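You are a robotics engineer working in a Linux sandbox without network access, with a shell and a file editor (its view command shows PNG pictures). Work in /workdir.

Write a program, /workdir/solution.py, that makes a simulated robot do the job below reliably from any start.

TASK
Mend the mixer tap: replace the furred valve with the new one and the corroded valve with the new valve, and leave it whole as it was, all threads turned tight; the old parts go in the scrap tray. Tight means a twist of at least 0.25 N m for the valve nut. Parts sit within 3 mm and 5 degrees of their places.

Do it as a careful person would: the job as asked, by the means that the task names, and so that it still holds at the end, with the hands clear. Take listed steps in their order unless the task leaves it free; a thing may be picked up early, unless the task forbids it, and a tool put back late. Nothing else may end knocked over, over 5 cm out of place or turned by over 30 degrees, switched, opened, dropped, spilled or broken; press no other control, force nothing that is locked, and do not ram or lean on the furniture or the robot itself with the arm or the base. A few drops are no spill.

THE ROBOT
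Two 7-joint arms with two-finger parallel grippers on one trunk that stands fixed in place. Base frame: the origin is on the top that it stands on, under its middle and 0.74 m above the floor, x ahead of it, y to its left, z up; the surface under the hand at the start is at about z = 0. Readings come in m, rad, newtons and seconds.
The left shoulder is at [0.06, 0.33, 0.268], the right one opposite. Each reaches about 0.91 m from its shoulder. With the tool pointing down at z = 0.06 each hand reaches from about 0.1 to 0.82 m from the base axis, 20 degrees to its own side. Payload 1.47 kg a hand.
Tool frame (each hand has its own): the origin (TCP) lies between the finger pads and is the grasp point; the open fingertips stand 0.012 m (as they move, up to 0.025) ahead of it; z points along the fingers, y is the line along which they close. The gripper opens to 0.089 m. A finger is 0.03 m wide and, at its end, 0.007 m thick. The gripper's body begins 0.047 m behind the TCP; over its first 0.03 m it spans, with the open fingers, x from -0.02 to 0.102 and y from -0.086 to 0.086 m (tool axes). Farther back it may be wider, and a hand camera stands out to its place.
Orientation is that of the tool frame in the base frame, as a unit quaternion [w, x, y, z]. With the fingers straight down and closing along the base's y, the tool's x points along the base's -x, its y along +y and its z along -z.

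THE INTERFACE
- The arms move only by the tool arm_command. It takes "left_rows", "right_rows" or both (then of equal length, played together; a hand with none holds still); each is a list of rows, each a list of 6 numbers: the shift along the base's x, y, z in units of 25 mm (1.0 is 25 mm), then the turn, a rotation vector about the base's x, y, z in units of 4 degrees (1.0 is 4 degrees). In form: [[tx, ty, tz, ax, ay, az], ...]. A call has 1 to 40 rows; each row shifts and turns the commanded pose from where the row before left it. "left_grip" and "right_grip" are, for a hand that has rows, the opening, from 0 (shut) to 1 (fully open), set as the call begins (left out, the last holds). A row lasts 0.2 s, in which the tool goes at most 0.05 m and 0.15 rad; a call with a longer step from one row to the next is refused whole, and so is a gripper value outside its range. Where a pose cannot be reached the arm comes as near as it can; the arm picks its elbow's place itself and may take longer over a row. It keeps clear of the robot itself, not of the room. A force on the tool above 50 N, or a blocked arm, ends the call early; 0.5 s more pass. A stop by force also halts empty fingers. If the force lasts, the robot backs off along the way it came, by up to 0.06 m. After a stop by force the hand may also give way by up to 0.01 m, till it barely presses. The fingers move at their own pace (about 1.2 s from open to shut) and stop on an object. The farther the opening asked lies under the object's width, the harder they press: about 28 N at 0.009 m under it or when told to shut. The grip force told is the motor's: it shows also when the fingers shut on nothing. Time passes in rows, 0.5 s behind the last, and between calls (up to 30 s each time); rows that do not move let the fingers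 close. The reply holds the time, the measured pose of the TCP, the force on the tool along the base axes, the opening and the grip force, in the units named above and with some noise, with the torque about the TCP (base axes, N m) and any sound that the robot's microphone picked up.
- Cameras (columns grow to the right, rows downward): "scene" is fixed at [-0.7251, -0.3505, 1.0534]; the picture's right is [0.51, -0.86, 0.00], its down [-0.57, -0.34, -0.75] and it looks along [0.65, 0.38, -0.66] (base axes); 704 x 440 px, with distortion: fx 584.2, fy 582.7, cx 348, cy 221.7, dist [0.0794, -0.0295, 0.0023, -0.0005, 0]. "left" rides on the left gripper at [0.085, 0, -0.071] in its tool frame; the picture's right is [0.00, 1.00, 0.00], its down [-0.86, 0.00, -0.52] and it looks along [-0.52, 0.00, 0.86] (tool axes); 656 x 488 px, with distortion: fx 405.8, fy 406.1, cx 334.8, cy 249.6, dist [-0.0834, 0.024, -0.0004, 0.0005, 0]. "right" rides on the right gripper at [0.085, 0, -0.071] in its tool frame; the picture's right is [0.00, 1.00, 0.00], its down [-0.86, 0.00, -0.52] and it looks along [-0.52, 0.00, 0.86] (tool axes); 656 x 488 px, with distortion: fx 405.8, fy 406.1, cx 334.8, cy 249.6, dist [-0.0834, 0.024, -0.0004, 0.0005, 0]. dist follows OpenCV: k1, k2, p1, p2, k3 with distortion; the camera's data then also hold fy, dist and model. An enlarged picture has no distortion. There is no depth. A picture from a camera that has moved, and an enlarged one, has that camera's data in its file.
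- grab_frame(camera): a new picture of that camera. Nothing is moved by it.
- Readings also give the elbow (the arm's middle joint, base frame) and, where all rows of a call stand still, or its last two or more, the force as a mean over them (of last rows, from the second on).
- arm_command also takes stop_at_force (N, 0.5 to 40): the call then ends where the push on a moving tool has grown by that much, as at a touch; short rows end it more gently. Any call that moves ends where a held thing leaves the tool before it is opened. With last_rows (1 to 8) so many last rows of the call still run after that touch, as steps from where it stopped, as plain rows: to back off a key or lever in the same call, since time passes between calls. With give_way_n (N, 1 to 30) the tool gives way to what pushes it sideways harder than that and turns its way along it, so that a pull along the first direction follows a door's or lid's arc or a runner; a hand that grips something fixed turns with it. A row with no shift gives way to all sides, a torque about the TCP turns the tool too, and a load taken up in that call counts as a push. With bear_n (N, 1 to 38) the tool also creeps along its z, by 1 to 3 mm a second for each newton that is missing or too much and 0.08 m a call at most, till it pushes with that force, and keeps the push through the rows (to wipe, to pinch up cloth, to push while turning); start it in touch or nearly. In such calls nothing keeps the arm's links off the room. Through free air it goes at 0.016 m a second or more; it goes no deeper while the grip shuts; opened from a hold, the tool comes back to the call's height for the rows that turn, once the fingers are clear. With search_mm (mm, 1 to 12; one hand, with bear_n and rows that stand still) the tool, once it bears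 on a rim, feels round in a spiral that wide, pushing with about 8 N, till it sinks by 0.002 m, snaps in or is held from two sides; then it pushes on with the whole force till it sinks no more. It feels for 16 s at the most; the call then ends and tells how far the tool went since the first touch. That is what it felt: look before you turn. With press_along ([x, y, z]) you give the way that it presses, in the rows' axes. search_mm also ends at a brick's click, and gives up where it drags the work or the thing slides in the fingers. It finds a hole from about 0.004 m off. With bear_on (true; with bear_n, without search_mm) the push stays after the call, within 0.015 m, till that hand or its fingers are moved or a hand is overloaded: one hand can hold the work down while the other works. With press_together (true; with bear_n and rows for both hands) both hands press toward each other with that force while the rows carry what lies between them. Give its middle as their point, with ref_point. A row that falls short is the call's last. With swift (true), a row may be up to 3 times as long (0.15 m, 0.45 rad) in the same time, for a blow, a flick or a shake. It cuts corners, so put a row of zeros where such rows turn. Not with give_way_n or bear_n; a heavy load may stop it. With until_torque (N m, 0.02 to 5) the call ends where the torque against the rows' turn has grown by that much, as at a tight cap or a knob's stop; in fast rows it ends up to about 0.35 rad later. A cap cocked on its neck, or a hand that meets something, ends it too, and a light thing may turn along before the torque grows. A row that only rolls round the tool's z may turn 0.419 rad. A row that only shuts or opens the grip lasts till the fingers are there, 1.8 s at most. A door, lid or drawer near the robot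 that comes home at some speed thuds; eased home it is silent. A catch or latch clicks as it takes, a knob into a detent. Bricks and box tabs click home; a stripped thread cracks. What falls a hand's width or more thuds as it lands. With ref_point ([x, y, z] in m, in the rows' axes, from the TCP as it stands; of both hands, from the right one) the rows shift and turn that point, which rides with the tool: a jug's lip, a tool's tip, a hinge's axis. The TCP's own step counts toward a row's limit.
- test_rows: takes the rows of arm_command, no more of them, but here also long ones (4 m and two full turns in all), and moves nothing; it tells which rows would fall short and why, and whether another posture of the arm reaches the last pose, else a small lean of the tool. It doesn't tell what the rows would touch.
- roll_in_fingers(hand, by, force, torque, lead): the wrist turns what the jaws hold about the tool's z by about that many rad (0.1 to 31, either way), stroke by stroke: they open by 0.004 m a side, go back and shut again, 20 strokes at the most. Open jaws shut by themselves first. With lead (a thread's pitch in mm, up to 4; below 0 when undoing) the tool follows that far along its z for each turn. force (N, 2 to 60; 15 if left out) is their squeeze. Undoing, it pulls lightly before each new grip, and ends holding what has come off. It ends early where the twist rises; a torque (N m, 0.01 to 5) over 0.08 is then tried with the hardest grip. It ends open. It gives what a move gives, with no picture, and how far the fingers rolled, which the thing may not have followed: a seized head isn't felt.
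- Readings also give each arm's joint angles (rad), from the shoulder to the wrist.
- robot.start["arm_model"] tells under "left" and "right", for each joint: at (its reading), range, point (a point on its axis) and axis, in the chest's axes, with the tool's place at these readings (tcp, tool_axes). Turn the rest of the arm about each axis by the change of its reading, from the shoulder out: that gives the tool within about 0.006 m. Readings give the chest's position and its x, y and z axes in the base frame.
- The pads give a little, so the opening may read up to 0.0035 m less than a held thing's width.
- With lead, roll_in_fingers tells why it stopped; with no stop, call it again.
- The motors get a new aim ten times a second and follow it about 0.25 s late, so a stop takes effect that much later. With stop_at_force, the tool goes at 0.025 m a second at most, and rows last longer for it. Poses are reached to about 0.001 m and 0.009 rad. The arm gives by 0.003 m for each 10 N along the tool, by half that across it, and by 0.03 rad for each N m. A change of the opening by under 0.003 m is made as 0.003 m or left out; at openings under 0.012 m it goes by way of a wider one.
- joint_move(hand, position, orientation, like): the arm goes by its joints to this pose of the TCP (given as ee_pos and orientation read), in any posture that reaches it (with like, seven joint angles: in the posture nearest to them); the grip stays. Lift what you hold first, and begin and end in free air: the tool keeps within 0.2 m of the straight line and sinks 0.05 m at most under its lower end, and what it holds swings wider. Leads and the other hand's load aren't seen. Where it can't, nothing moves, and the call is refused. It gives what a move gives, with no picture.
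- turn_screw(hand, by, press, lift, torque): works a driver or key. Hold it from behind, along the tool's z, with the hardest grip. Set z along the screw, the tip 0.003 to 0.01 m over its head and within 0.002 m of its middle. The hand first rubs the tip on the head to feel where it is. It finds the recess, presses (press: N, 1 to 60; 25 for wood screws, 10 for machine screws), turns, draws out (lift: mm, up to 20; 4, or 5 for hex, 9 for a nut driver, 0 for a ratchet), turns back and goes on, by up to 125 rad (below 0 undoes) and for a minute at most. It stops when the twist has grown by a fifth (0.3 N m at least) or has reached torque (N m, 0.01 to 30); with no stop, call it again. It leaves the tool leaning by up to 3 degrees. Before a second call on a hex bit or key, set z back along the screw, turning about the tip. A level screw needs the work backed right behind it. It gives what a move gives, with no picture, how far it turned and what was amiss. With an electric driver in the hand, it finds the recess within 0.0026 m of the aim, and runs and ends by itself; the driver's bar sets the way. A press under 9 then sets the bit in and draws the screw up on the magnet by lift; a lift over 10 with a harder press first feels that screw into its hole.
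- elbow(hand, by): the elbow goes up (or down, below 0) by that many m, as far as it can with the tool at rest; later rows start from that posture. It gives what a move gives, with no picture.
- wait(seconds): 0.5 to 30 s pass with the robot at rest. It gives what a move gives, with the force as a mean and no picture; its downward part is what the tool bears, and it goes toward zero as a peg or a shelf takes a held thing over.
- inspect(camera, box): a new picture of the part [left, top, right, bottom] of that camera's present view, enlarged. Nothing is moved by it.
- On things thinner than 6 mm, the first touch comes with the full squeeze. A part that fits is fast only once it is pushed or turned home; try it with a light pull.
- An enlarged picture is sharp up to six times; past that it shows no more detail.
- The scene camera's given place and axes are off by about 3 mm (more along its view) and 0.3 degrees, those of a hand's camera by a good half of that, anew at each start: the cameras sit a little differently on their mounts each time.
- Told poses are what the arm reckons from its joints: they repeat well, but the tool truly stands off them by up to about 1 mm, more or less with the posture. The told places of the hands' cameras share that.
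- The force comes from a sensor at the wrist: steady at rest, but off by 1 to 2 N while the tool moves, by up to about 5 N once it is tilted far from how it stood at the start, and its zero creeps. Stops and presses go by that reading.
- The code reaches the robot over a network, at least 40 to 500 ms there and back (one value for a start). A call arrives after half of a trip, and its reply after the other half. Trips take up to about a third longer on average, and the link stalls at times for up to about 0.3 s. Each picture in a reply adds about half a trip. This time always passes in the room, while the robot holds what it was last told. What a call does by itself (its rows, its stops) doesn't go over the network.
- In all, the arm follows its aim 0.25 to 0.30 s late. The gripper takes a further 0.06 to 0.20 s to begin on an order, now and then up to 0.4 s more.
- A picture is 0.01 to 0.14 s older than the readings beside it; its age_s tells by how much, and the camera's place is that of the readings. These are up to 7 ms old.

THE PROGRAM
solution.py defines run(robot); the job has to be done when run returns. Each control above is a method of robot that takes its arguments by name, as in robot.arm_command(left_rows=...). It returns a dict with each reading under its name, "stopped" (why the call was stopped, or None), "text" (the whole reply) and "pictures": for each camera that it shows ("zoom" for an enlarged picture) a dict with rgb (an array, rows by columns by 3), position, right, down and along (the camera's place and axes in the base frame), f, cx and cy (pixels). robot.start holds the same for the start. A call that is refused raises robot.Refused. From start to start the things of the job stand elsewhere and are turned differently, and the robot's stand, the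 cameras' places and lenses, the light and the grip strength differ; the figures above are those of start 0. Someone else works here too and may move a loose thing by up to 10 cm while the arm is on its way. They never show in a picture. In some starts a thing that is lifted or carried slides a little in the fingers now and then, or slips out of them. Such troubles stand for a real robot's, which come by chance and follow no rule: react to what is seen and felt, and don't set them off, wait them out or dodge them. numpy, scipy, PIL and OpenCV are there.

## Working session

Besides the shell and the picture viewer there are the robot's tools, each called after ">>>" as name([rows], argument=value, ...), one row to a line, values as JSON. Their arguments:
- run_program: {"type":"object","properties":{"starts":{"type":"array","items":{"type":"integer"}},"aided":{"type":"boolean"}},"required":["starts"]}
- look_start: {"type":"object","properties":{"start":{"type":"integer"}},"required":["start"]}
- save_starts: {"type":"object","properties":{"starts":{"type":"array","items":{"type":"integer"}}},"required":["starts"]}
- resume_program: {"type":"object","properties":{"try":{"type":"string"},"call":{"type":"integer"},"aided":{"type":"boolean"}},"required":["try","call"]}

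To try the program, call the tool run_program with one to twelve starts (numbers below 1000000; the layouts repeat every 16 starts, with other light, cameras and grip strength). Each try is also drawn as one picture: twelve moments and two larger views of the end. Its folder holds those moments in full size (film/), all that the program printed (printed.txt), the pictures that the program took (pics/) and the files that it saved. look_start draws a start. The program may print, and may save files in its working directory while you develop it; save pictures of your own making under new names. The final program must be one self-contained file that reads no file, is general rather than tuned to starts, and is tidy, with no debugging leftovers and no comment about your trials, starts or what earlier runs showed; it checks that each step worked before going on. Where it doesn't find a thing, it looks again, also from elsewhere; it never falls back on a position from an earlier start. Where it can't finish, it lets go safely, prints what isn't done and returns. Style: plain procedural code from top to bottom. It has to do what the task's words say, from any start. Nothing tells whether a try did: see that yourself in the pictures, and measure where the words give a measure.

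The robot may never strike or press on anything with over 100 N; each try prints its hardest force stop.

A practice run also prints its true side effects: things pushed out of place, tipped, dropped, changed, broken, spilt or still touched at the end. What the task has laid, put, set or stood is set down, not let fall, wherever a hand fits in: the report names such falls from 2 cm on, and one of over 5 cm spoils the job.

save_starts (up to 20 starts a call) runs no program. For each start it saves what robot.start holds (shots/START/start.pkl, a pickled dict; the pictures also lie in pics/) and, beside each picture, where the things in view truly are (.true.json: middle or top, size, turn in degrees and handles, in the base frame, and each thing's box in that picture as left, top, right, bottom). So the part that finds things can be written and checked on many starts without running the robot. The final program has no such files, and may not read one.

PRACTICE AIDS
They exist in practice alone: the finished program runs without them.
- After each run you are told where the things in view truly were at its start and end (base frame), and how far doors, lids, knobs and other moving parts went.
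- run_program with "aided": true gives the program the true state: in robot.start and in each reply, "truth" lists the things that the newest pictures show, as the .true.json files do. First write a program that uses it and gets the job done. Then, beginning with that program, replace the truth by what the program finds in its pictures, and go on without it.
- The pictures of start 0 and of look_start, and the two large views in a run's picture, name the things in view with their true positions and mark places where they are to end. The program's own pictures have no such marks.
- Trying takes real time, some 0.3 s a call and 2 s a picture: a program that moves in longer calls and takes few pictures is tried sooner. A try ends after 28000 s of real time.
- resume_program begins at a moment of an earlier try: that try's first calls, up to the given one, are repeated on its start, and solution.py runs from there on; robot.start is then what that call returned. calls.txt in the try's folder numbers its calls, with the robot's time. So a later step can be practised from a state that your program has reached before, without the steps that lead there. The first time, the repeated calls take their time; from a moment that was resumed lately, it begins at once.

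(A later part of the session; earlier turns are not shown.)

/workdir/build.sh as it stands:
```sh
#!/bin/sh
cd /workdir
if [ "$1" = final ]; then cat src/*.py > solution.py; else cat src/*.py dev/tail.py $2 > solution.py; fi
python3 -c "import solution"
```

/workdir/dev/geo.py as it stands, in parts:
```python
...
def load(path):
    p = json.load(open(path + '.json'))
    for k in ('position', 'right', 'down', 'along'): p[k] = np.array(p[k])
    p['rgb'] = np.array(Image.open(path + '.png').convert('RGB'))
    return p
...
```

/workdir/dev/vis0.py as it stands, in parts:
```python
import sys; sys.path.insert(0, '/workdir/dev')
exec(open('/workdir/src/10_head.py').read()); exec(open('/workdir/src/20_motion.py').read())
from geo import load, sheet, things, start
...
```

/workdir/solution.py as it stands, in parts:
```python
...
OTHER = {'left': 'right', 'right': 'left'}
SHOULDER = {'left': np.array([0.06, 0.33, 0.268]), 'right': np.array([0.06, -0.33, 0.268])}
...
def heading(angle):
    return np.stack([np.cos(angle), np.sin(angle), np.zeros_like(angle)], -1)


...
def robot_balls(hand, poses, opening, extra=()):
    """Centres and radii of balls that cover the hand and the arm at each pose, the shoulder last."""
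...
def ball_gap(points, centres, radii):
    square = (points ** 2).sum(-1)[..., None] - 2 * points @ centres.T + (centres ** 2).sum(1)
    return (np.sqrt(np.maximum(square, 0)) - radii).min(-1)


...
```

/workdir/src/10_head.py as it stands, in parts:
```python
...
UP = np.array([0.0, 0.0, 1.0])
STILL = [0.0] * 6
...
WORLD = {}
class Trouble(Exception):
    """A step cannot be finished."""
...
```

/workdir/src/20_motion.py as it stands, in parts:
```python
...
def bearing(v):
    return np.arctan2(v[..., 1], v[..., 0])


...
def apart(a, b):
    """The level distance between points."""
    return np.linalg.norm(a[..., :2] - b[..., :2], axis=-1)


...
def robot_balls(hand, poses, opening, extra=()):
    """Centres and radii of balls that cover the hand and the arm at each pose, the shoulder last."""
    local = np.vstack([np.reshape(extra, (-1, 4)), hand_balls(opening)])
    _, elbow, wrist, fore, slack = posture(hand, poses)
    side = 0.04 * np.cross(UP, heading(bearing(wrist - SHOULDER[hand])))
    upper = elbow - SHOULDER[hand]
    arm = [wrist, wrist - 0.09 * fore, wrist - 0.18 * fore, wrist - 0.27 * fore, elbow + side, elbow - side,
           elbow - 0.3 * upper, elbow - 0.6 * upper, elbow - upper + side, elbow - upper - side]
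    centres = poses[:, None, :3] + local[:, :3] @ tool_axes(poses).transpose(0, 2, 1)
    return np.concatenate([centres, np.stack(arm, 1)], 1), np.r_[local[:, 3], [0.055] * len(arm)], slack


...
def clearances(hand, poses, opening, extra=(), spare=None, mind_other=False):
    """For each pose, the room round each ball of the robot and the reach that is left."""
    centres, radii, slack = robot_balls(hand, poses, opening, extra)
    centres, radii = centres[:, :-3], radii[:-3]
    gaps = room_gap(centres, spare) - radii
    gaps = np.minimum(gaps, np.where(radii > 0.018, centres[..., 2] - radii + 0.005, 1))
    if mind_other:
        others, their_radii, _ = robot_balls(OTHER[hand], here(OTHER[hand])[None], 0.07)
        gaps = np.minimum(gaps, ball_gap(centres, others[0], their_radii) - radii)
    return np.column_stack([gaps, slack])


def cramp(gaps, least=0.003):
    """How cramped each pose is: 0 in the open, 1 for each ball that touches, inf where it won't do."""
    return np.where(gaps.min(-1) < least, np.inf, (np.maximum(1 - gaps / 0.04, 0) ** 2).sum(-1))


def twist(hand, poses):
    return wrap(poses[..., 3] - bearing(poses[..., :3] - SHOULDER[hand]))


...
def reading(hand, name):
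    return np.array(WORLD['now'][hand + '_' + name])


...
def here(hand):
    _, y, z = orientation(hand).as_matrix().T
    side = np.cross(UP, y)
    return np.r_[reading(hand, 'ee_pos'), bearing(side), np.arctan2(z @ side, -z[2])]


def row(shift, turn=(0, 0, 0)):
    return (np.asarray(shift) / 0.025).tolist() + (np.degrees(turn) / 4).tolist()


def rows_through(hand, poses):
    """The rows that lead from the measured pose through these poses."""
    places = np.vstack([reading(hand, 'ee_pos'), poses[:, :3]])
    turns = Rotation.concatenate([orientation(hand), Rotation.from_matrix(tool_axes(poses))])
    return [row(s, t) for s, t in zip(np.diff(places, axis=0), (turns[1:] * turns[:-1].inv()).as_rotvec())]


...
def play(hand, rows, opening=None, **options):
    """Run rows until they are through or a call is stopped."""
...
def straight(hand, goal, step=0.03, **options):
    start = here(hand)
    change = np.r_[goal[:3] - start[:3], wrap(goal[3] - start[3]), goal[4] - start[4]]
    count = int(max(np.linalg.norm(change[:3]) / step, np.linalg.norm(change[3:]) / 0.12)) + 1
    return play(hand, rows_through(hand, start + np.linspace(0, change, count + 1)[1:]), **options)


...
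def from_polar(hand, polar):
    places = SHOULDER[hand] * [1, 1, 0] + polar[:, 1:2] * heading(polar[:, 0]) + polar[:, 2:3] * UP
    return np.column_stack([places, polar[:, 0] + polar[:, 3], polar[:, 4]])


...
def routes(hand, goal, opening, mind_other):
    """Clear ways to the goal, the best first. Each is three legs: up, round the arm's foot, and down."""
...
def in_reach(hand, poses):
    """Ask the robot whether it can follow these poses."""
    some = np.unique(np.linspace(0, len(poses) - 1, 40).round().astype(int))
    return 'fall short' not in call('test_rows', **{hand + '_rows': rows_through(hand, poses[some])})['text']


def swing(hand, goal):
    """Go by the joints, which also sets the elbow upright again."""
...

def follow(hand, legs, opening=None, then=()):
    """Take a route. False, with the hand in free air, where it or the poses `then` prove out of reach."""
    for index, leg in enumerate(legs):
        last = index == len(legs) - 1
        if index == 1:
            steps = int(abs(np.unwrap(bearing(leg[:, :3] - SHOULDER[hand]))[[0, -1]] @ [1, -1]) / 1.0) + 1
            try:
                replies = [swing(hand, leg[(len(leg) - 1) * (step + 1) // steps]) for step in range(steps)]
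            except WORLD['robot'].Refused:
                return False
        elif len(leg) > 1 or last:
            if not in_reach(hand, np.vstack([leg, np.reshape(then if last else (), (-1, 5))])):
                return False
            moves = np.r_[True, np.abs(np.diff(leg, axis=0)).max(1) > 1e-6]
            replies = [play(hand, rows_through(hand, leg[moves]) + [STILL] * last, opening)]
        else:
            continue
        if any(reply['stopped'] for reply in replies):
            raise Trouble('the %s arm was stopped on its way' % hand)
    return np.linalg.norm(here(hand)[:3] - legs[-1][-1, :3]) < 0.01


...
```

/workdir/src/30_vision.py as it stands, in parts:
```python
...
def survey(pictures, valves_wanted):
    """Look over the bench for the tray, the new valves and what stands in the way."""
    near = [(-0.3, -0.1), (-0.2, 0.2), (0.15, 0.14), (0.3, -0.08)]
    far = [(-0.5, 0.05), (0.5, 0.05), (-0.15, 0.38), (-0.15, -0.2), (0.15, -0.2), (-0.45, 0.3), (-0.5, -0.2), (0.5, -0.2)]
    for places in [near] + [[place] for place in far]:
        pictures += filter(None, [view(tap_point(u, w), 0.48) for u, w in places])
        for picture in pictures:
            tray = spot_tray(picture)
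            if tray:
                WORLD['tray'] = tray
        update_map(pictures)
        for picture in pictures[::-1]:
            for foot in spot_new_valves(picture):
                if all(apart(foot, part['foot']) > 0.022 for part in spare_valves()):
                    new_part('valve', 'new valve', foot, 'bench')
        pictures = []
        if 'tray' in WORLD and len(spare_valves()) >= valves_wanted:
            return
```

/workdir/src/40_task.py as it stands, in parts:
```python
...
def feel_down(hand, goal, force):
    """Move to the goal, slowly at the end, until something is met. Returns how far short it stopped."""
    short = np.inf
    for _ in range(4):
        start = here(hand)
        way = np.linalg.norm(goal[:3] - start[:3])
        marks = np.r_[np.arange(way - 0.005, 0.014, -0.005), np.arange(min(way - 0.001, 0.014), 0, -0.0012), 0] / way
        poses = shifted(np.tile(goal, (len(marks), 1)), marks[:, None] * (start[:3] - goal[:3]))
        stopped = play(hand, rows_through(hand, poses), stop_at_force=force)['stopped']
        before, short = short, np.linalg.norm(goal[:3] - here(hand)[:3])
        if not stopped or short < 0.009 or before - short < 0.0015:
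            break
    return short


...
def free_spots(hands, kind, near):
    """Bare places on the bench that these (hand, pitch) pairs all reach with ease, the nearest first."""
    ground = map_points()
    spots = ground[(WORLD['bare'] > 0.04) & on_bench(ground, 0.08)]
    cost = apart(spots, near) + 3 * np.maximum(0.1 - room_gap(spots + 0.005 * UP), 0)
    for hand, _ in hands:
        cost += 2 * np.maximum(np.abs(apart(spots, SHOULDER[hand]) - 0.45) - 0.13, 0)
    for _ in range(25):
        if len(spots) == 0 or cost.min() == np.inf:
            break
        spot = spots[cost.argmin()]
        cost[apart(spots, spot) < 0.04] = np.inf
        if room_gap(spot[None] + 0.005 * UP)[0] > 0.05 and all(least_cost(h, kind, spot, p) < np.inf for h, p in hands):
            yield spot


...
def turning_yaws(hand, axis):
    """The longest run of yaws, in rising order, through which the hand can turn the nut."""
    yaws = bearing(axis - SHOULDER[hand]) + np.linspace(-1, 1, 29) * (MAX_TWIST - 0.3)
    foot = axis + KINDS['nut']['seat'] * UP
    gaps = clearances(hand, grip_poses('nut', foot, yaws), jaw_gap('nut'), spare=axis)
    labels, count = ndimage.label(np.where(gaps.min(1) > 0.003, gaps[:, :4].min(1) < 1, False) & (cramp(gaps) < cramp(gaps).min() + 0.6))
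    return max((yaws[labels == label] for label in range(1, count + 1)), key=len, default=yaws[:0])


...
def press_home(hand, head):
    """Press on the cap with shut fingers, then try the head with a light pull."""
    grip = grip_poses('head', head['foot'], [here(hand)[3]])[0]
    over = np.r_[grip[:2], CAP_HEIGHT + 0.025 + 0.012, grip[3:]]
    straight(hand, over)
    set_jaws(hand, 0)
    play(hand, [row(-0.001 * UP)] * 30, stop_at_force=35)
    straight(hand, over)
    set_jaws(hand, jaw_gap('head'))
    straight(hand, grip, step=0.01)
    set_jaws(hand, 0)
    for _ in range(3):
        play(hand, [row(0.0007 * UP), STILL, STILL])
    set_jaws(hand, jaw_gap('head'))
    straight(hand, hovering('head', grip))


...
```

```bash
cd /workdir && sed -i 's/dev\/tail.py \$2/dev\/tail.py $1/' build.sh && ./build.sh dev/t3.py && grep -v '^\s*$' runs/022_start0/printed.txt | cut -c1-200 | tail -42
```

```text
  54 r 88 JM [0.1435 0.1327 0.3804 -165 -0] j3 0.15 F[0.2, 0.3, -0.1] Tz -0.01 op 0.0589 g 0 travel<measure_column 
  56 r 90 8 [0.1530 0.1885 0.2408 -165 0] j3 0.07 F[0.3, 0.3, -0.1] Tz -0.01 op 0.0589 g 0 travel<measure_column 
  57 pic right snap<measure_column
   FIT hot head [0.153  0.1893 0.1335] score 1.44 truth ('hot tap head', [0.155, 0.19, 0.15], 0)
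  59 r 98 28 [0.1531 0.1896 0.2412 60 0] j3 0.12 F[0.4, -0.4, -0.2] Tz 0.00 op 0.0589 g 0 travel<measure_column 
  60 pic right snap<measure_column
   FIT hot head [0.1551 0.1902 0.1335] score 1.43 truth ('hot tap head', [0.155, 0.19, 0.15], 0)
  62 r 103 17 [0.1528 0.1885 0.2409 -30 -0] j3 0.04 F[0.4, 0.0, -0.2] Tz 0.00 op 0.0589 g 0 travel<measure_column 
  63 pic right snap<measure_column
   FIT hot head [0.1553 0.189  0.1335] score 1.47 truth ('hot tap head', [0.155, 0.19, 0.15], 0)
  65 r 108 15 [0.1545 0.1890 0.2408 45 0] j3 0.16 F[0.3, -0.2, -0.5] Tz -0.01 op 0.0589 g 0 travel<go_over<pull_off<strip 
  66 r 114 25 [0.1545 0.1893 0.1626 45 -0] j3 0.10 F[0.3, -0.1, 0.0] Tz 0.00 op 0.0589 g 0 feel_down<close_on<pull_off<strip 
  67 r 116 1 [0.1545 0.1894 0.1627 45 -0] j3 0.10 F[0.2, 0.1, 0.3] Tz 0.00 op 0.0441 g 27 set_jaws<close_on<pull_off<strip 
  68 pic right _inhand<pull_off<strip
   INHAND gripped hot head true mid [ 0.8 -0.1 12.7] thought [-0.1  0.  12.9] tilt 0 hot tap head
  69 r 118 4 [0.1545 0.1893 0.1627 45 -0] j3 0.10 F[2.6, 12.6, -21.2] Tz 0.00 op 0.0441 g 27 straight<pull_off<strip 
  70 r 120 4 [0.1536 0.1896 0.2219 45 0] j3 0.11 F[0.2, -0.1, -0.6] Tz -0.01 op 0.0437 g 27 straight<pull_off<strip heard: pop
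  72 r 122 3 [0.1533 0.1890 0.2795 45 0] j3 0.12 F[0.0, 0.0, -1.3] Tz 0.00 op 0.0437 g 26 travel<park<strip 
  73 r 124 JM [0.2819 0.1489 0.2796 75 0] j3 0.07 F[0.2, -0.1, -0.4] Tz -0.01 op 0.0437 g 27 travel<park<strip 
  75 r 127 7 [0.2996 0.1905 0.1789 75 -0] j3 0.04 F[0.2, -0.2, -0.5] Tz -0.01 op 0.0437 g 26 travel<park<strip 
  76 pic right snap<park<strip
  77 r 129 4 [0.3000 0.1902 0.0749 75 -0] j3 0.05 F[0.4, -0.3, -0.7] Tz -0.03 op 0.0437 g 27 straight<park<strip 
  78 r 133 20 [0.2999 0.1909 0.0295 75 -0] j3 0.05 F[0.4, -0.1, -0.1] Tz -0.01 op 0.0437 g 27 feel_down<set_down<park<strip stopped in row 18 (right hand): the force on the tool changed by as much as 
  79 r 135 1 [0.2998 0.1909 0.0294 75 -0] j3 0.05 F[0.5, 0.1, -0.3] Tz -0.02 op 0.0589 g 0 set_jaws<let_go<set_down<park 
  80 r 136 3 [0.3001 0.1904 0.1077 75 -0] j3 0.07 F[0.1, 0.0, 0.0] Tz 0.00 op 0.0589 g 0 straight<set_down<park<strip 
  82 r 139 7 [0.2806 0.1497 0.2205 75 0] j3 0.09 F[0.6, 0.0, -0.8] Tz -0.02 op 0.0628 g 0 travel<go_over<pull_off<strip 
  83 r 141 JM [0.1543 0.1894 0.2201 75 0] j3 0.04 F[0.3, 0.3, -0.2] Tz -0.01 op 0.0628 g 0 travel<go_over<pull_off<strip 
  85 r 144 3 [0.1539 0.1896 0.2073 75 -0] j3 0.04 F[0.2, -0.5, 0.0] Tz -0.01 op 0.0628 g 0 travel<go_over<pull_off<strip 
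  86 r 146 25 [0.1546 0.1902 0.1893 75 0] j3 0.05 F[0.1, 0.0, -0.3] Tz 0.00 op 0.0628 g 0 feel_down<close_on<pull_off<strip right hand out of reach, approached as far as the arm can: row 5 (row 5: the
  87 r 147 1 [0.1533 0.1886 0.2073 75 -1] j3 0.05 F[0.1, 0.0, -0.3] Tz 0.00 op 0.0628 g 0 straight<close_on<pull_off<strip 
the hot shroud was not between the fingers
  89 r 151 15 [0.1779 0.1900 0.2272 0 16] j3 0.01 F[-0.3, -0.4, -0.2] Tz 0.00 op 0.0889 g 0 travel<view<seek 
  90 pic right snap<view<seek
   FIT hot shroud [0.1299 0.0756 0.    ] score 0.47 truth ('tap shroud', [0.155, 0.01, 0.117], 0)
  92 r 156 11 [0.1548 0.1901 0.2096 -43 0] j3 -0.02 F[0.1, 0.5, -0.2] Tz -0.02 op 0.0538 g 0 travel<unscrew<strip 
  93 r 162 25 [0.1547 0.1900 0.1333 -43 0] j3 -0.07 F[0.2, -0.1, -0.1] Tz -0.01 op 0.0538 g 0 feel_down<unscrew<strip 
  94 r 163 1 [0.1547 0.1901 0.1336 -43 0] j3 -0.07 F[0.3, 0.1, -0.1] Tz -0.01 op 0.0472 g 3 set_jaws<regrip_nut<unscrew<strip 
  95 r 164 1 [0.1547 0.1901 0.1336 -43 0] j3 -0.07 F[0.1, 0.0, 0.1] Tz 0.00 op 0.0472 g 3 turn<regrip_nut<unscrew<strip 
  96 r 166 1 [0.1543 0.1899 0.1335 -43 0] j3 -0.07 F[1.3, 0.4, 1.6] Tz -0.01 op 0.0472 g 2 straight<regrip_nut<unscrew<strip 
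  97 r 167 1 [0.1546 0.1895 0.1335 -43 -0] j3 -0.07 F[0.7, 2.6, 1.8] Tz -0.01 op 0.0472 g 26 set_jaws<regrip_nut<unscrew<strip 
not finished: the nut is not between the fingers
cpu 4
```

>>> run_program(starts=[0], aided=true)

```text
start 0: the program ran to its end; ended at 187 s after 252 calls; force stops 10, the hardest at 75 N; side effects: none; picture: runs/023_start0/film.png
truly, at the start (base frame, m): new valve middle [0.258, 0.363, 0.033], turned -178.0 degrees; tap shroud middle [0.155, 0.19, 0.117], turned -90.0 degrees; tap shroud middle [0.155, 0.01, 0.117], turned -90.0 degrees; hot tap head middle [0.155, 0.19, 0.15], turned -90.0 degrees; cold tap head middle [0.155, 0.01, 0.15], turned -90.0 degrees; tap scrap top [0.058, -0.142, 0.004], turned -56.0 degrees; mixer tap leaflet middle [0.439, -0.085, 0.133], turned -104.0 degrees; valve block middle [0.155, 0.38, 0.008], turned -90.0 degrees
truly, at the end (base frame, m): new valve middle [0.258, 0.363, 0.033], turned -178.0 degrees; tap shroud middle [0.155, 0.19, 0.117], turned -90.0 degrees; tap shroud middle [0.155, 0.01, 0.117], turned -90.0 degrees; hot tap head middle [0.155, 0.19, 0.15], turned -90.0 degrees; cold tap head middle [0.155, 0.01, 0.15], turned -90.0 degrees; tap scrap top [0.058, -0.142, 0.004], turned -56.0 degrees; mixer tap leaflet middle [0.439, -0.085, 0.133], turned -104.0 degrees; scrap tray middle [0.058, -0.142, 0.014], turned -56.0 degrees
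left ang 30 r 0.34 j2 -0.43 j3 0.01 face 0 170 170 185 190 185 165 145 130
left ang 30 r 0.55 j2 0.32 j3 0.00 face 0 175 175 185 190 195 180 165 140
left ang 60 r 0.34 j2 -0.43 j3 -0.01 face 0 170 175 180 190 195 190 165 150
left ang 60 r 0.55 j2 0.33 j3 -0.05 face 0 160 165 180 185 175 160 145 125
left ang 90 r 0.34 j2 -0.43 j3 -0.04 face 0 145 175 180 180 195 195 175 195
left ang 90 r 0.55 j2 0.33 j3 -0.10 face 0 120 120 135 140 120 120 105 100
left ang 120 r 0.34 j2 -0.43 j3 -0.05 face 0 115 150 150 165 185 190 190 210
left ang 120 r 0.55 j2 0.33 j3 -0.06 face 0 115? 120? 115 115 100 80 - -
left ang 30 r 0.34 j2 -0.44 j3 0.01 face 1 170 170 210 240 235 215 195 130
left ang 30 r 0.55 j2 0.32 j3 -0.00 face 1 175 175 210 240 250 235 215 140
left ang 60 r 0.34 j2 -0.43 j3 -0.02 face 1 170 175 200 235 250 240 220 150
left ang 60 r 0.55 j2 0.33 j3 -0.05 face 1 170? 170? 205 235 225 210 195 125
left ang 90 r 0.34 j2 -0.43 j3 -0.04 face 1 170? 175 180 190 235 250 225 230
left ang 90 r 0.55 j2 0.33 j3 -0.11 face 1 170? 170? 165 190 170 170 145 100
left ang 120 r 0.34 j2 -0.43 j3 -0.05 face 1 170? 170? 170 170 205 225 225 250
left ang 120 r 0.55 j2 0.32 j3 -0.05 face 1 170? 170? 170 170 150 125 110 90
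right ang 60 r 0.34 j2 -0.43 j3 -0.02 face 0 170 175 180 190 195 190 165 150
right ang 60 r 0.55 j2 -0.34 j3 -0.02 face 0 170 170 180 190 195 185 165 145
right ang 90 r 0.34 j2 -0.53 j3 0.02 face 0 165 180 180 185 200 200 165 155
right ang 90 r 0.55 j2 -0.55 j3 0.01 face 0 165 180 180 185 200 200 165 155
right ang 60 r 0.34 j2 -0.43 j3 -0.01 face 1 170 175 205 240 250 240 220 150
right ang 60 r 0.55 j2 -0.35 j3 -0.01 face 1 170 170 205 235 245 240 220 155
right ang 90 r 0.34 j2 -0.53 j3 0.01 face 1 170? 180 180 225 240 250 225 155
right ang 90 r 0.55 j2 -0.54 j3 -0.00 face 1 170 180 180 225 245 250 225 155
{'the arm would meet the other arm', "the arm would meet the robot's body"}
```

```bash
cd /workdir && cat > dev/b2.py <<'E'
import pickle,sys,numpy as np
sys.path.insert(0,'.')
import solution as S
from scipy.optimize import least_squares
np.set_printoptions(suppress=True,precision=3,linewidth=200)
P=[o for o in pickle.load(open('runs/023_start0/probe.pkl','rb')) if 'other' in o['why']]
def frame(o):
    s=1 if o['idle']=='right' else -1
    j1,j2=o['ij'][0]*s,o['ij'][1]
    rad=S.heading(np.array(j1)); inward=np.cross(S.UP,rad)*s
    up=np.cos(j2)*S.UP+np.sin(j2)*rad; fw=np.cos(j2)*rad-np.sin(j2)*S.UP
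    return np.array([up,inward,fw])
D=[]
for o in P:
    c,r,_=S.robot_balls(S.OTHER[o['idle']],o['pose'][None],0.089)
    D.append(((c[0]-S.SHOULDER[o['idle']])@frame(o).T,r))
old=[]
for o in P:
    c,r,_=S.robot_balls(S.OTHER[o['idle']],o['pose'][None],0.089)
    c2,r2,_=S.robot_balls(o['idle'],o['ipose'][None],0.089)
    old.append((S.ball_gap(c[0],c2[0],r2)-r).min())
print('old',np.percentile(old,[0,10,50,90,100]))
A=np.array([0,0.06,0.12,0.18,0.24])
def gaps(p):
    lat=p[:5]; rr=p[5:10]
    cen=np.vstack([np.column_stack([A,lat,0*A]),[0,0,0]]); rad=np.r_[rr,p[10]]
    return np.array([(S.ball_gap(c,cen,rad)-r).min() for c,r in D])
p0=np.r_[[0.06]*5,[0.06]*5,0.06]
f=least_squares(lambda p:np.r_[gaps(p),0.1*(p-p0)],p0)
print(f.x, np.percentile(gaps(f.x),[0,10,50,90,100]))
for p in (np.r_[0.06,0.06,0.06,0.04,0.0,[0.07]*5,0.07],np.r_[0.055,0.06,0.055,0.04,0.0,[0.075]*5,0.075]):
    g=gaps(p); print(np.percentile(g,[0,10,50,90,100]))
g=gaps(f.x)
for i in np.argsort(-np.abs(g))[:10]: print(P[i]['idle'],P[i]['ij'][:2],P[i]['pose'],round(g[i],3))
E
python3 dev/b2.py
```

```text
old [-0.026 -0.002  0.029  0.057  0.077]
[0.079 0.082 0.062 0.074 0.048 0.047 0.05  0.059 0.021 0.039 0.062] [-0.021 -0.011 -0.002  0.013  0.024]
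[-0.052 -0.029 -0.01   0.007  0.023]
[-0.057 -0.033 -0.013  0.005  0.018]
left [-0.538 -0.433] [ 0.179  0.188  0.23  -0.873  0.   ] 0.024
left [-1.011  0.328] [ 0.179  0.188  0.18  -0.873  0.   ] 0.023
right [-1.264 -0.529] [ 0.205 -0.158  0.33   4.014  0.   ] -0.021
left [-0.538 -0.433] [ 0.182  0.184  0.18  -0.873  0.   ] 0.021
right [-1.257 -0.536] [ 0.205 -0.158  0.33   4.014  0.   ] -0.021
left [-1.011  0.328] [ 0.172  0.196  0.23  -0.873  0.   ] 0.021
left [-1.518 -0.433] [0.205 0.158 0.33  2.269 0.   ] -0.021
left [-2.019 -0.431] [ 0.195  0.169  0.38  -0.873  0.   ] 0.02
left [-0.524  0.323] [ 0.185  0.181  0.23  -0.873  0.   ] 0.02
right [-1.028 -0.346] [ 0.201 -0.161  0.33   4.014  0.   ] -0.02
```

```bash
cd /workdir && cat > dev/b3.py <<'E'
import pickle,sys,numpy as np
np.set_printoptions(suppress=True,precision=1,linewidth=200)
L=pickle.load(open('runs/021_start3/log.pkl','rb'))['log']
prev=None; cum=np.zeros(3); base=None
for i,e in enumerate(L):
    if e['name'] in('arm_command','joint_move') and 'reply' in e:
        p=np.array(e['reply']['right_ee_pos'])*1000
        if e['name']=='arm_command' and 'right_rows' in e['args'] and prev is not None:
            d=np.array(e['args']['right_rows'])[:,:3].sum(0)*25
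            cum+=d
            if 178<i<230 or 233<i<249: print(i+1,e['who'][:22].ljust(22),'cmd',d,'got',p-prev,'meas-cumcmd',p-base-cum, 'STOP' if e['reply']['stopped'] else '')
        else: base=p.copy(); cum=np.zeros(3)
        if base is None or e['reply']['stopped']: base=p.copy(); cum=np.zeros(3)
        prev=p
print(L[182]['reply']['text'])
E
python3 dev/b3.py
```

```text
180 feel_down<close_on<pul cmd [  0.4   0.7 -86.3] got [  0.3   0.3 -85.5] meas-cumcmd [-0.9 -1.7 -0.2] 
181 straight<settle<close_ cmd [ 0.1  0.4 -0.8] got [ 0.   0.  -0.8] meas-cumcmd [-1.  -2.2 -0.2] 
182 straight<settle<close_ cmd [0.1 0.4 0. ] got [ 0.9  1.  -0.3] meas-cumcmd [-0.1 -1.6 -0.5] 
183 straight<settle<close_ cmd [-0.8 -0.6  0.3] got [-0.9 -0.9  0. ] meas-cumcmd [-0.2 -2.  -0.8] 
184 set_jaws<close_on<pull cmd [0. 0. 0.] got [0.  0.2 1.1] meas-cumcmd [-0.2 -1.8  0.3] 
186 straight<pull_off<scra cmd [ 0.1  0.1 11.2] got [ 0.  -0.4 11.2] meas-cumcmd [-0.2 -2.3  0.3] 
187 straight<pull_off<scra cmd [ 0.1  0.5 81. ] got [-0.6  0.8 81.5] meas-cumcmd [-0.9 -2.1  0.8] 
189 travel<see_tray<scrap  cmd [ -76.2 -145.7   44.5] got [ -76.3 -145.8   43.4] meas-cumcmd [-1.  -2.2 -0.3] 
193 travel<see_tray<scrap  cmd [  0.3   0.5 -52.1] got [  0.6   1.1 -52.3] meas-cumcmd [ 0.3  0.6 -0.2] 
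196 travel<carry_over<scra cmd [  -2.5   -2.9 -124. ] got [  -2.4   -2.6 -123.9] meas-cumcmd [ 0.3  0.9 -0.1] 
198 feel_down<set_down<scr cmd [ -0.1  -0.3 -50.1] got [  0.   -0.1 -44.9] meas-cumcmd [0.4 1.1 5.1] STOP
199 set_jaws<let_go<set_do cmd [0. 0. 0.] got [-0.1  0.   0. ] meas-cumcmd [-0.1  0.   0. ] 
200 straight<set_down<scra cmd [ 0.2  0.1 87. ] got [ 0.2 -0.1 86.8] meas-cumcmd [-0.1 -0.2 -0.2] 
202 travel<go_over<pick_up cmd [100.1  -7.  134.2] got [ 99.7  -6.3 134.1] meas-cumcmd [-0.5  0.6 -0.3] 
206 travel<go_over<pick_up cmd [   0.5    0.4 -138.3] got [   1.4    0.2 -137.7] meas-cumcmd [ 0.9 -0.2  0.6] 
208 straight<pick_up<fetch cmd [-3.6  1.3 -0.6] got [-3.6  1.5 -1. ] meas-cumcmd [0.9 0.1 0.2] 
209 feel_down<close_on<pic cmd [ -0.   -0.2 -86.6] got [  0.   -0.7 -86.4] meas-cumcmd [ 0.9 -0.4  0.4] 
210 straight<settle<close_ cmd [-0.   0.5 -0.2] got [-0.5  1.4  0.3] meas-cumcmd [0.4 0.6 0.9] 
211 straight<settle<close_ cmd [ 0.5 -0.9 -0.5] got [ 1.  -1.2 -1.2] meas-cumcmd [0.9 0.3 0.2] 
212 straight<settle<close_ cmd [-0.5  0.3  0.7] got [-0.2 -0.1  0.8] meas-cumcmd [ 1.2 -0.   0.3] 
213 straight<settle<close_ cmd [-0.3  0.4 -0.1] got [-1.   0.7  0. ] meas-cumcmd [0.5 0.3 0.4] 
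214 set_jaws<close_on<pick cmd [0. 0. 0.] got [0.1 0.  0. ] meas-cumcmd [0.6 0.3 0.4] 
216 straight<pick_up<fetch cmd [ 0.6 -0.3 44.9] got [ 0.4  0.2 45.3] meas-cumcmd [0.4 0.9 0.8] 
218 travel<carry_over<put_ cmd [ 74.5  39.1 135.7] got [ 74.8  38.8 135.4] meas-cumcmd [0.7 0.6 0.5] 
220 straight<settle<put_on cmd [-0.3  0.3  0. ] got [-0.1 -0.3 -0.1] meas-cumcmd [0.9 0.  0.4] 
221 straight<settle<put_on cmd [-0.2  0.6  0.1] got [-0.9  0.7  0.1] meas-cumcmd [0.2 0.2 0.4] 
222 straight<settle<put_on cmd [ 0.7 -0.1  0. ] got [ 1.7  0.  -0.2] meas-cumcmd [1.2 0.3 0.2] 
223 straight<settle<put_on cmd [-1.  -0.1  0.2] got [-1.9 -0.3  0.6] meas-cumcmd [0.3 0.1 0.6] 
224 feel_down<put_on<fit   cmd [  0.9   0.2 -64.1] got [  1.5   0.1 -64.5] meas-cumcmd [0.9 0.1 0.2] 
225 straight<settle<put_on cmd [-0.6  0.1  0.4] got [-0.8  0.7  1.1] meas-cumcmd [0.7 0.7 0.9] 
226 straight<settle<put_on cmd [ 0.2 -0.6 -0.7] got [ 0.3 -0.4 -0.7] meas-cumcmd [0.8 0.9 0.9] 
227 feel_down<put_on<fit   cmd [ -0.1  -0.2 -32. ] got [  0.    0.2 -29. ] meas-cumcmd [0.9 1.4 3.9] 
228 set_jaws<let_go<fit    cmd [0. 0. 0.] got [ 0.   0.  -0.1] meas-cumcmd [0.9 1.4 3.8] 
229 straight<fit           cmd [ 0.  0. 93.] got [-0.8 -0.4 89.7] meas-cumcmd [0.1 1.  0.5] 
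235 straight<settle<close_ cmd [ 0.4 -0.3 -0.4] got [ 1.  -0.5  0. ] meas-cumcmd [1.2 1.6 0.5] 
236 straight<settle<close_ cmd [-0.6  0.2 -0.4] got [-1.   0.6 -1.2] meas-cumcmd [ 0.8  2.  -0.3] 
237 straight<settle<close_ cmd [ 0.4 -0.4  0.8] got [ 0.7 -0.6  1.2] meas-cumcmd [1.1 1.7 0.1] 
238 set_jaws<close_on<pick cmd [0. 0. 0.] got [-0.1  0.   0. ] meas-cumcmd [1.  1.7 0.1] 
240 straight<pick_up<fetch cmd [-0.2  0.2 44.6] got [-1.2 -0.5 43.7] meas-cumcmd [-0.   1.  -0.8] 
242 travel<carry_over<put_ cmd [-133.9 -118.3  137.3] got [-133.8 -118.   138.4] meas-cumcmd [0.  1.3 0.3] 
244 feel_down<put_on<screw cmd [ -0.1  -0.3 -61.1] got [ -0.1   0.2 -61. ] meas-cumcmd [0.  1.8 0.4] 
245 straight<settle<put_on cmd [ 0.  -0.5 -0.1] got [0.3 0.  0. ] meas-cumcmd [0.3 2.2 0.5] 
246 straight<settle<put_on cmd [-0.3 -0.5 -0.1] got [-0.4 -0.9 -0.1] meas-cumcmd [0.2 1.8 0.5] 
247 straight<settle<put_on cmd [ 0.1  0.4 -0. ] got [ 0.  -0.1 -0.1] meas-cumcmd [0.1 1.3 0.4] 
248 straight<settle<put_on cmd [0.1 0.5 0.1] got [ 0.6  0.9 -0.7] meas-cumcmd [ 0.6  1.7 -0.4] 
249 feel_down<put_on<screw cmd [ -0.5  -0.4 -19.5] got [  0.4  -0.9 -11.6] meas-cumcmd [1.4 1.2 7.5] STOP
t: 324.4
left_ee_pos: [0.0608, 0.7994, 0.3801]
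left_orientation: [0.001, 0.979, 0.204, -0.002]
left_force: [-0.1, 0.0, 0.2]
left_wrist_torque: [-0.01, -0.02, 0.01]
left_opening: 0.0888
left_grasp_force: 0.1
left_joint angles: [-1.501, -0.01, -0.066, 1.616, -0.003, 1.539, -1.157]
left_elbow: [0.0599, 0.3788, 0.5621]
right_ee_pos: [0.2547, 0.0406, 0.1417]
right_orientation: [0.0, 0.866, 0.501, 0.0]
right_force: [-0.3, 0.1, 0.0]
right_wrist_torque: [-0.03, -0.05, 0.0]
right_opening: 0.032
right_grasp_force: 0.0
right_joint angles: [0.539, -0.058, 0.546, 2.363, 0.042, 0.827, 0.007]
right_elbow: [0.0702, -0.292, 0.563]
right joints allow a turn about the tool's z of: [2.967, -2.967]
chest position: [0.0001, -0.0002, 0.2679]
chest axes: [[1.0, 0.0, 0.0], [0.0, 1.0, 0.0], [0.0, 0.0, 1.0]]
```

```bash
cd /workdir && python3 - <<'E'
import re
p='src/20_motion.py'; s=open(p).read()
s=s.replace('''    side = 0.04 * np.cross(UP, heading(bearing(wrist - SHOULDER[hand])))
    upper = elbow - SHOULDER[hand]
    arm = [wrist, wrist - 0.09 * fore, wrist - 0.18 * fore, wrist - 0.27 * fore, elbow + side, elbow - side,
           elbow - 0.3 * upper, elbow - 0.6 * upper, elbow - upper + side, elbow - upper - side]
''','''    inward = np.cross(UP, heading(bearing(wrist - SHOULDER[hand]))) * (1 if hand == 'right' else -1)
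    upper = elbow - SHOULDER[hand]
    arm = [wrist - back * fore for back in (0, 0.09, 0.18, 0.27)]
    arm += [elbow - back * upper + aside * inward for back, aside in
            ((0, 0.04), (0, -0.04), (0.3, 0.03), (0.6, 0.07), (0.8, 0.08), (1, 0.08), (1, -0.01))]
''')
s=s.replace('''    centres, radii = centres[:, :-3], radii[:-3]
''','''    centres, radii = centres[:, :-4], radii[:-4]
''')
s=s.replace('''        gaps = np.minimum(gaps, ball_gap(centres, others[0], their_radii) - radii)
''','''        gaps = np.minimum(gaps, ball_gap(centres, others[0], their_radii) - radii)
    else:
        gaps = np.minimum(gaps, ball_gap(centres, SHOULDER[OTHER[hand]] + np.outer([0, 0.06, 0.12], UP), 0.07) - radii)
''')
s=s.replace('''    for _ in range(4):
        if apart(here(hand), goal) < 0.0004:
            break
        straight(hand, goal)
''','''    for _ in range(3):
        if apart(here(hand), goal) < 0.0005:
            break
        play(hand, [row((goal - here(hand))[:3] * [0.5, 0.5, 0])])
''')
a=s.index('def follow('); 
s=s[:a]+'''def follow(hand, legs, opening=None):
    """Take a route. False, with the hand in free air, where it proves out of reach."""
    for index, leg in enumerate(legs):
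        last = index == len(legs) - 1
        if index == 1:
            steps = int(abs(np.unwrap(bearing(leg[:, :3] - SHOULDER[hand]))[[0, -1]] @ [1, -1]) / 1.0) + 1
            try:
                replies = [swing(hand, leg[(len(leg) - 1) * (step + 1) // steps]) for step in range(steps)]
            except WORLD['robot'].Refused:
                return False
        elif len(leg) > 1 or last:
            if not in_reach(hand, leg):
                return False
            moves = np.r_[True, np.abs(np.diff(leg, axis=0)).max(1) > 1e-6]
            replies = [play(hand, rows_through(hand, leg[moves]) + [STILL] * last, opening)]
        else:
            continue
        if any(reply['stopped'] for reply in replies):
            raise Trouble('the %s arm was stopped on its way' % hand)
    return np.linalg.norm(here(hand)[:3] - legs[-1][-1, :3]) < 0.01


def make_room(hand, path, berth):
    """Send the other arm to a place of rest where it gives this path a berth."""
    idle = OTHER[hand]
    busy, busy_radii, _ = robot_balls(hand, path[::-2], 0.07)
    outward = 1 if idle == 'left' else -1
    rests = from_polar(idle, np.array([(outward * angle, radius, 0.38, 0, 0) for radius in (0.34, 0.47, 0.6)
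                                       for angle in np.radians(np.arange(-45, 131, 12.5))]))
    rests[:, 3] += np.clip(twist(idle, here(idle)), -2, 2)
    rests = np.vstack([here(idle), rests])
    centres, radii, _ = robot_balls(idle, rests, 0.07)
    gaps = ball_gap(centres, busy.reshape(-1, 3), np.tile(busy_radii, len(busy))) - radii
    cost = (np.maximum(1 - gaps / berth, 0) ** 2).sum(1) + 3 * (gaps.min(1) < 0.025)
    cost[1:] += 0.15 + 0.1 * apart(rests[1:], rests[0]) + cramp(clearances(idle, rests[1:], 0.07) / 2, 0.01)
    for index in np.argsort(cost)[:6]:
        if index == 0:
            return
        for legs in routes(idle, rests[index], float(reading(idle, 'opening')), True)[:1]:
            if follow(idle, legs):
                return


def travel(hand, goal, opening=None, then=()):
    """Go to a pose by a clear way. False where it, or the poses to be gone through next, cannot be reached."""
    corners = np.vstack([goal, *then])
    onward = np.vstack([goal] + [np.linspace(a, b, 12) for a, b in zip(corners, corners[1:])])
    for attempt in range(3):
        ways = routes(hand, goal, max(opening or 0, float(reading(hand, 'opening'))), False)
        if not ways:
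            break
        legs = ways[min(attempt * attempt, len(ways) - 1)]
        make_room(hand, np.vstack([*legs, onward]), 0.1 + 0.1 * attempt)
        if follow(hand, legs, opening) and (len(then) == 0 or in_reach(hand, onward)):
            return True
    return False
'''
open(p,'w').write(s)

p='src/30_vision.py'; s=open(p).read()
s=s.replace("far = [(-0.5, 0.05), (0.5, 0.05), (-0.15, 0.38), (-0.15, -0.2), (0.15, -0.2),","far = [(-0.1, -0.15), (0.15, -0.2), (-0.5, 0.05), (0.5, 0.05), (-0.15, 0.38),")
open(p,'w').write(s)

p='src/40_task.py'; s=open(p).read()
s=s.replace('''    for hand, _ in hands:
        cost += 2 *''','''    cost += sum(2 * np.maximum(0.26 - apart(spots, shoulder), 0) for shoulder in SHOULDER.values())
    for hand, _ in hands:
        cost += 2 *''')
s=s.replace("np.where(gaps.min(1) > 0.003, gaps[:, :4].min(1) < 1, False) & (cramp(gaps) < cramp(gaps).min() + 0.6)","cramp(gaps) < cramp(gaps).min() + 0.6")
s=s.replace('''    play(hand, [row(-0.001 * UP)] * 30, stop_at_force=35)
''','''    play(hand, [row(-0.001 * UP)] * 30, stop_at_force=3)
    for _ in range(14):
        play(hand, [row(-0.0015 * UP), STILL])
        if reading(hand, 'force')[2] > 40:
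            break
''')
open(p,'w').write(s)
E
./build.sh
```

```text
(no output)
```

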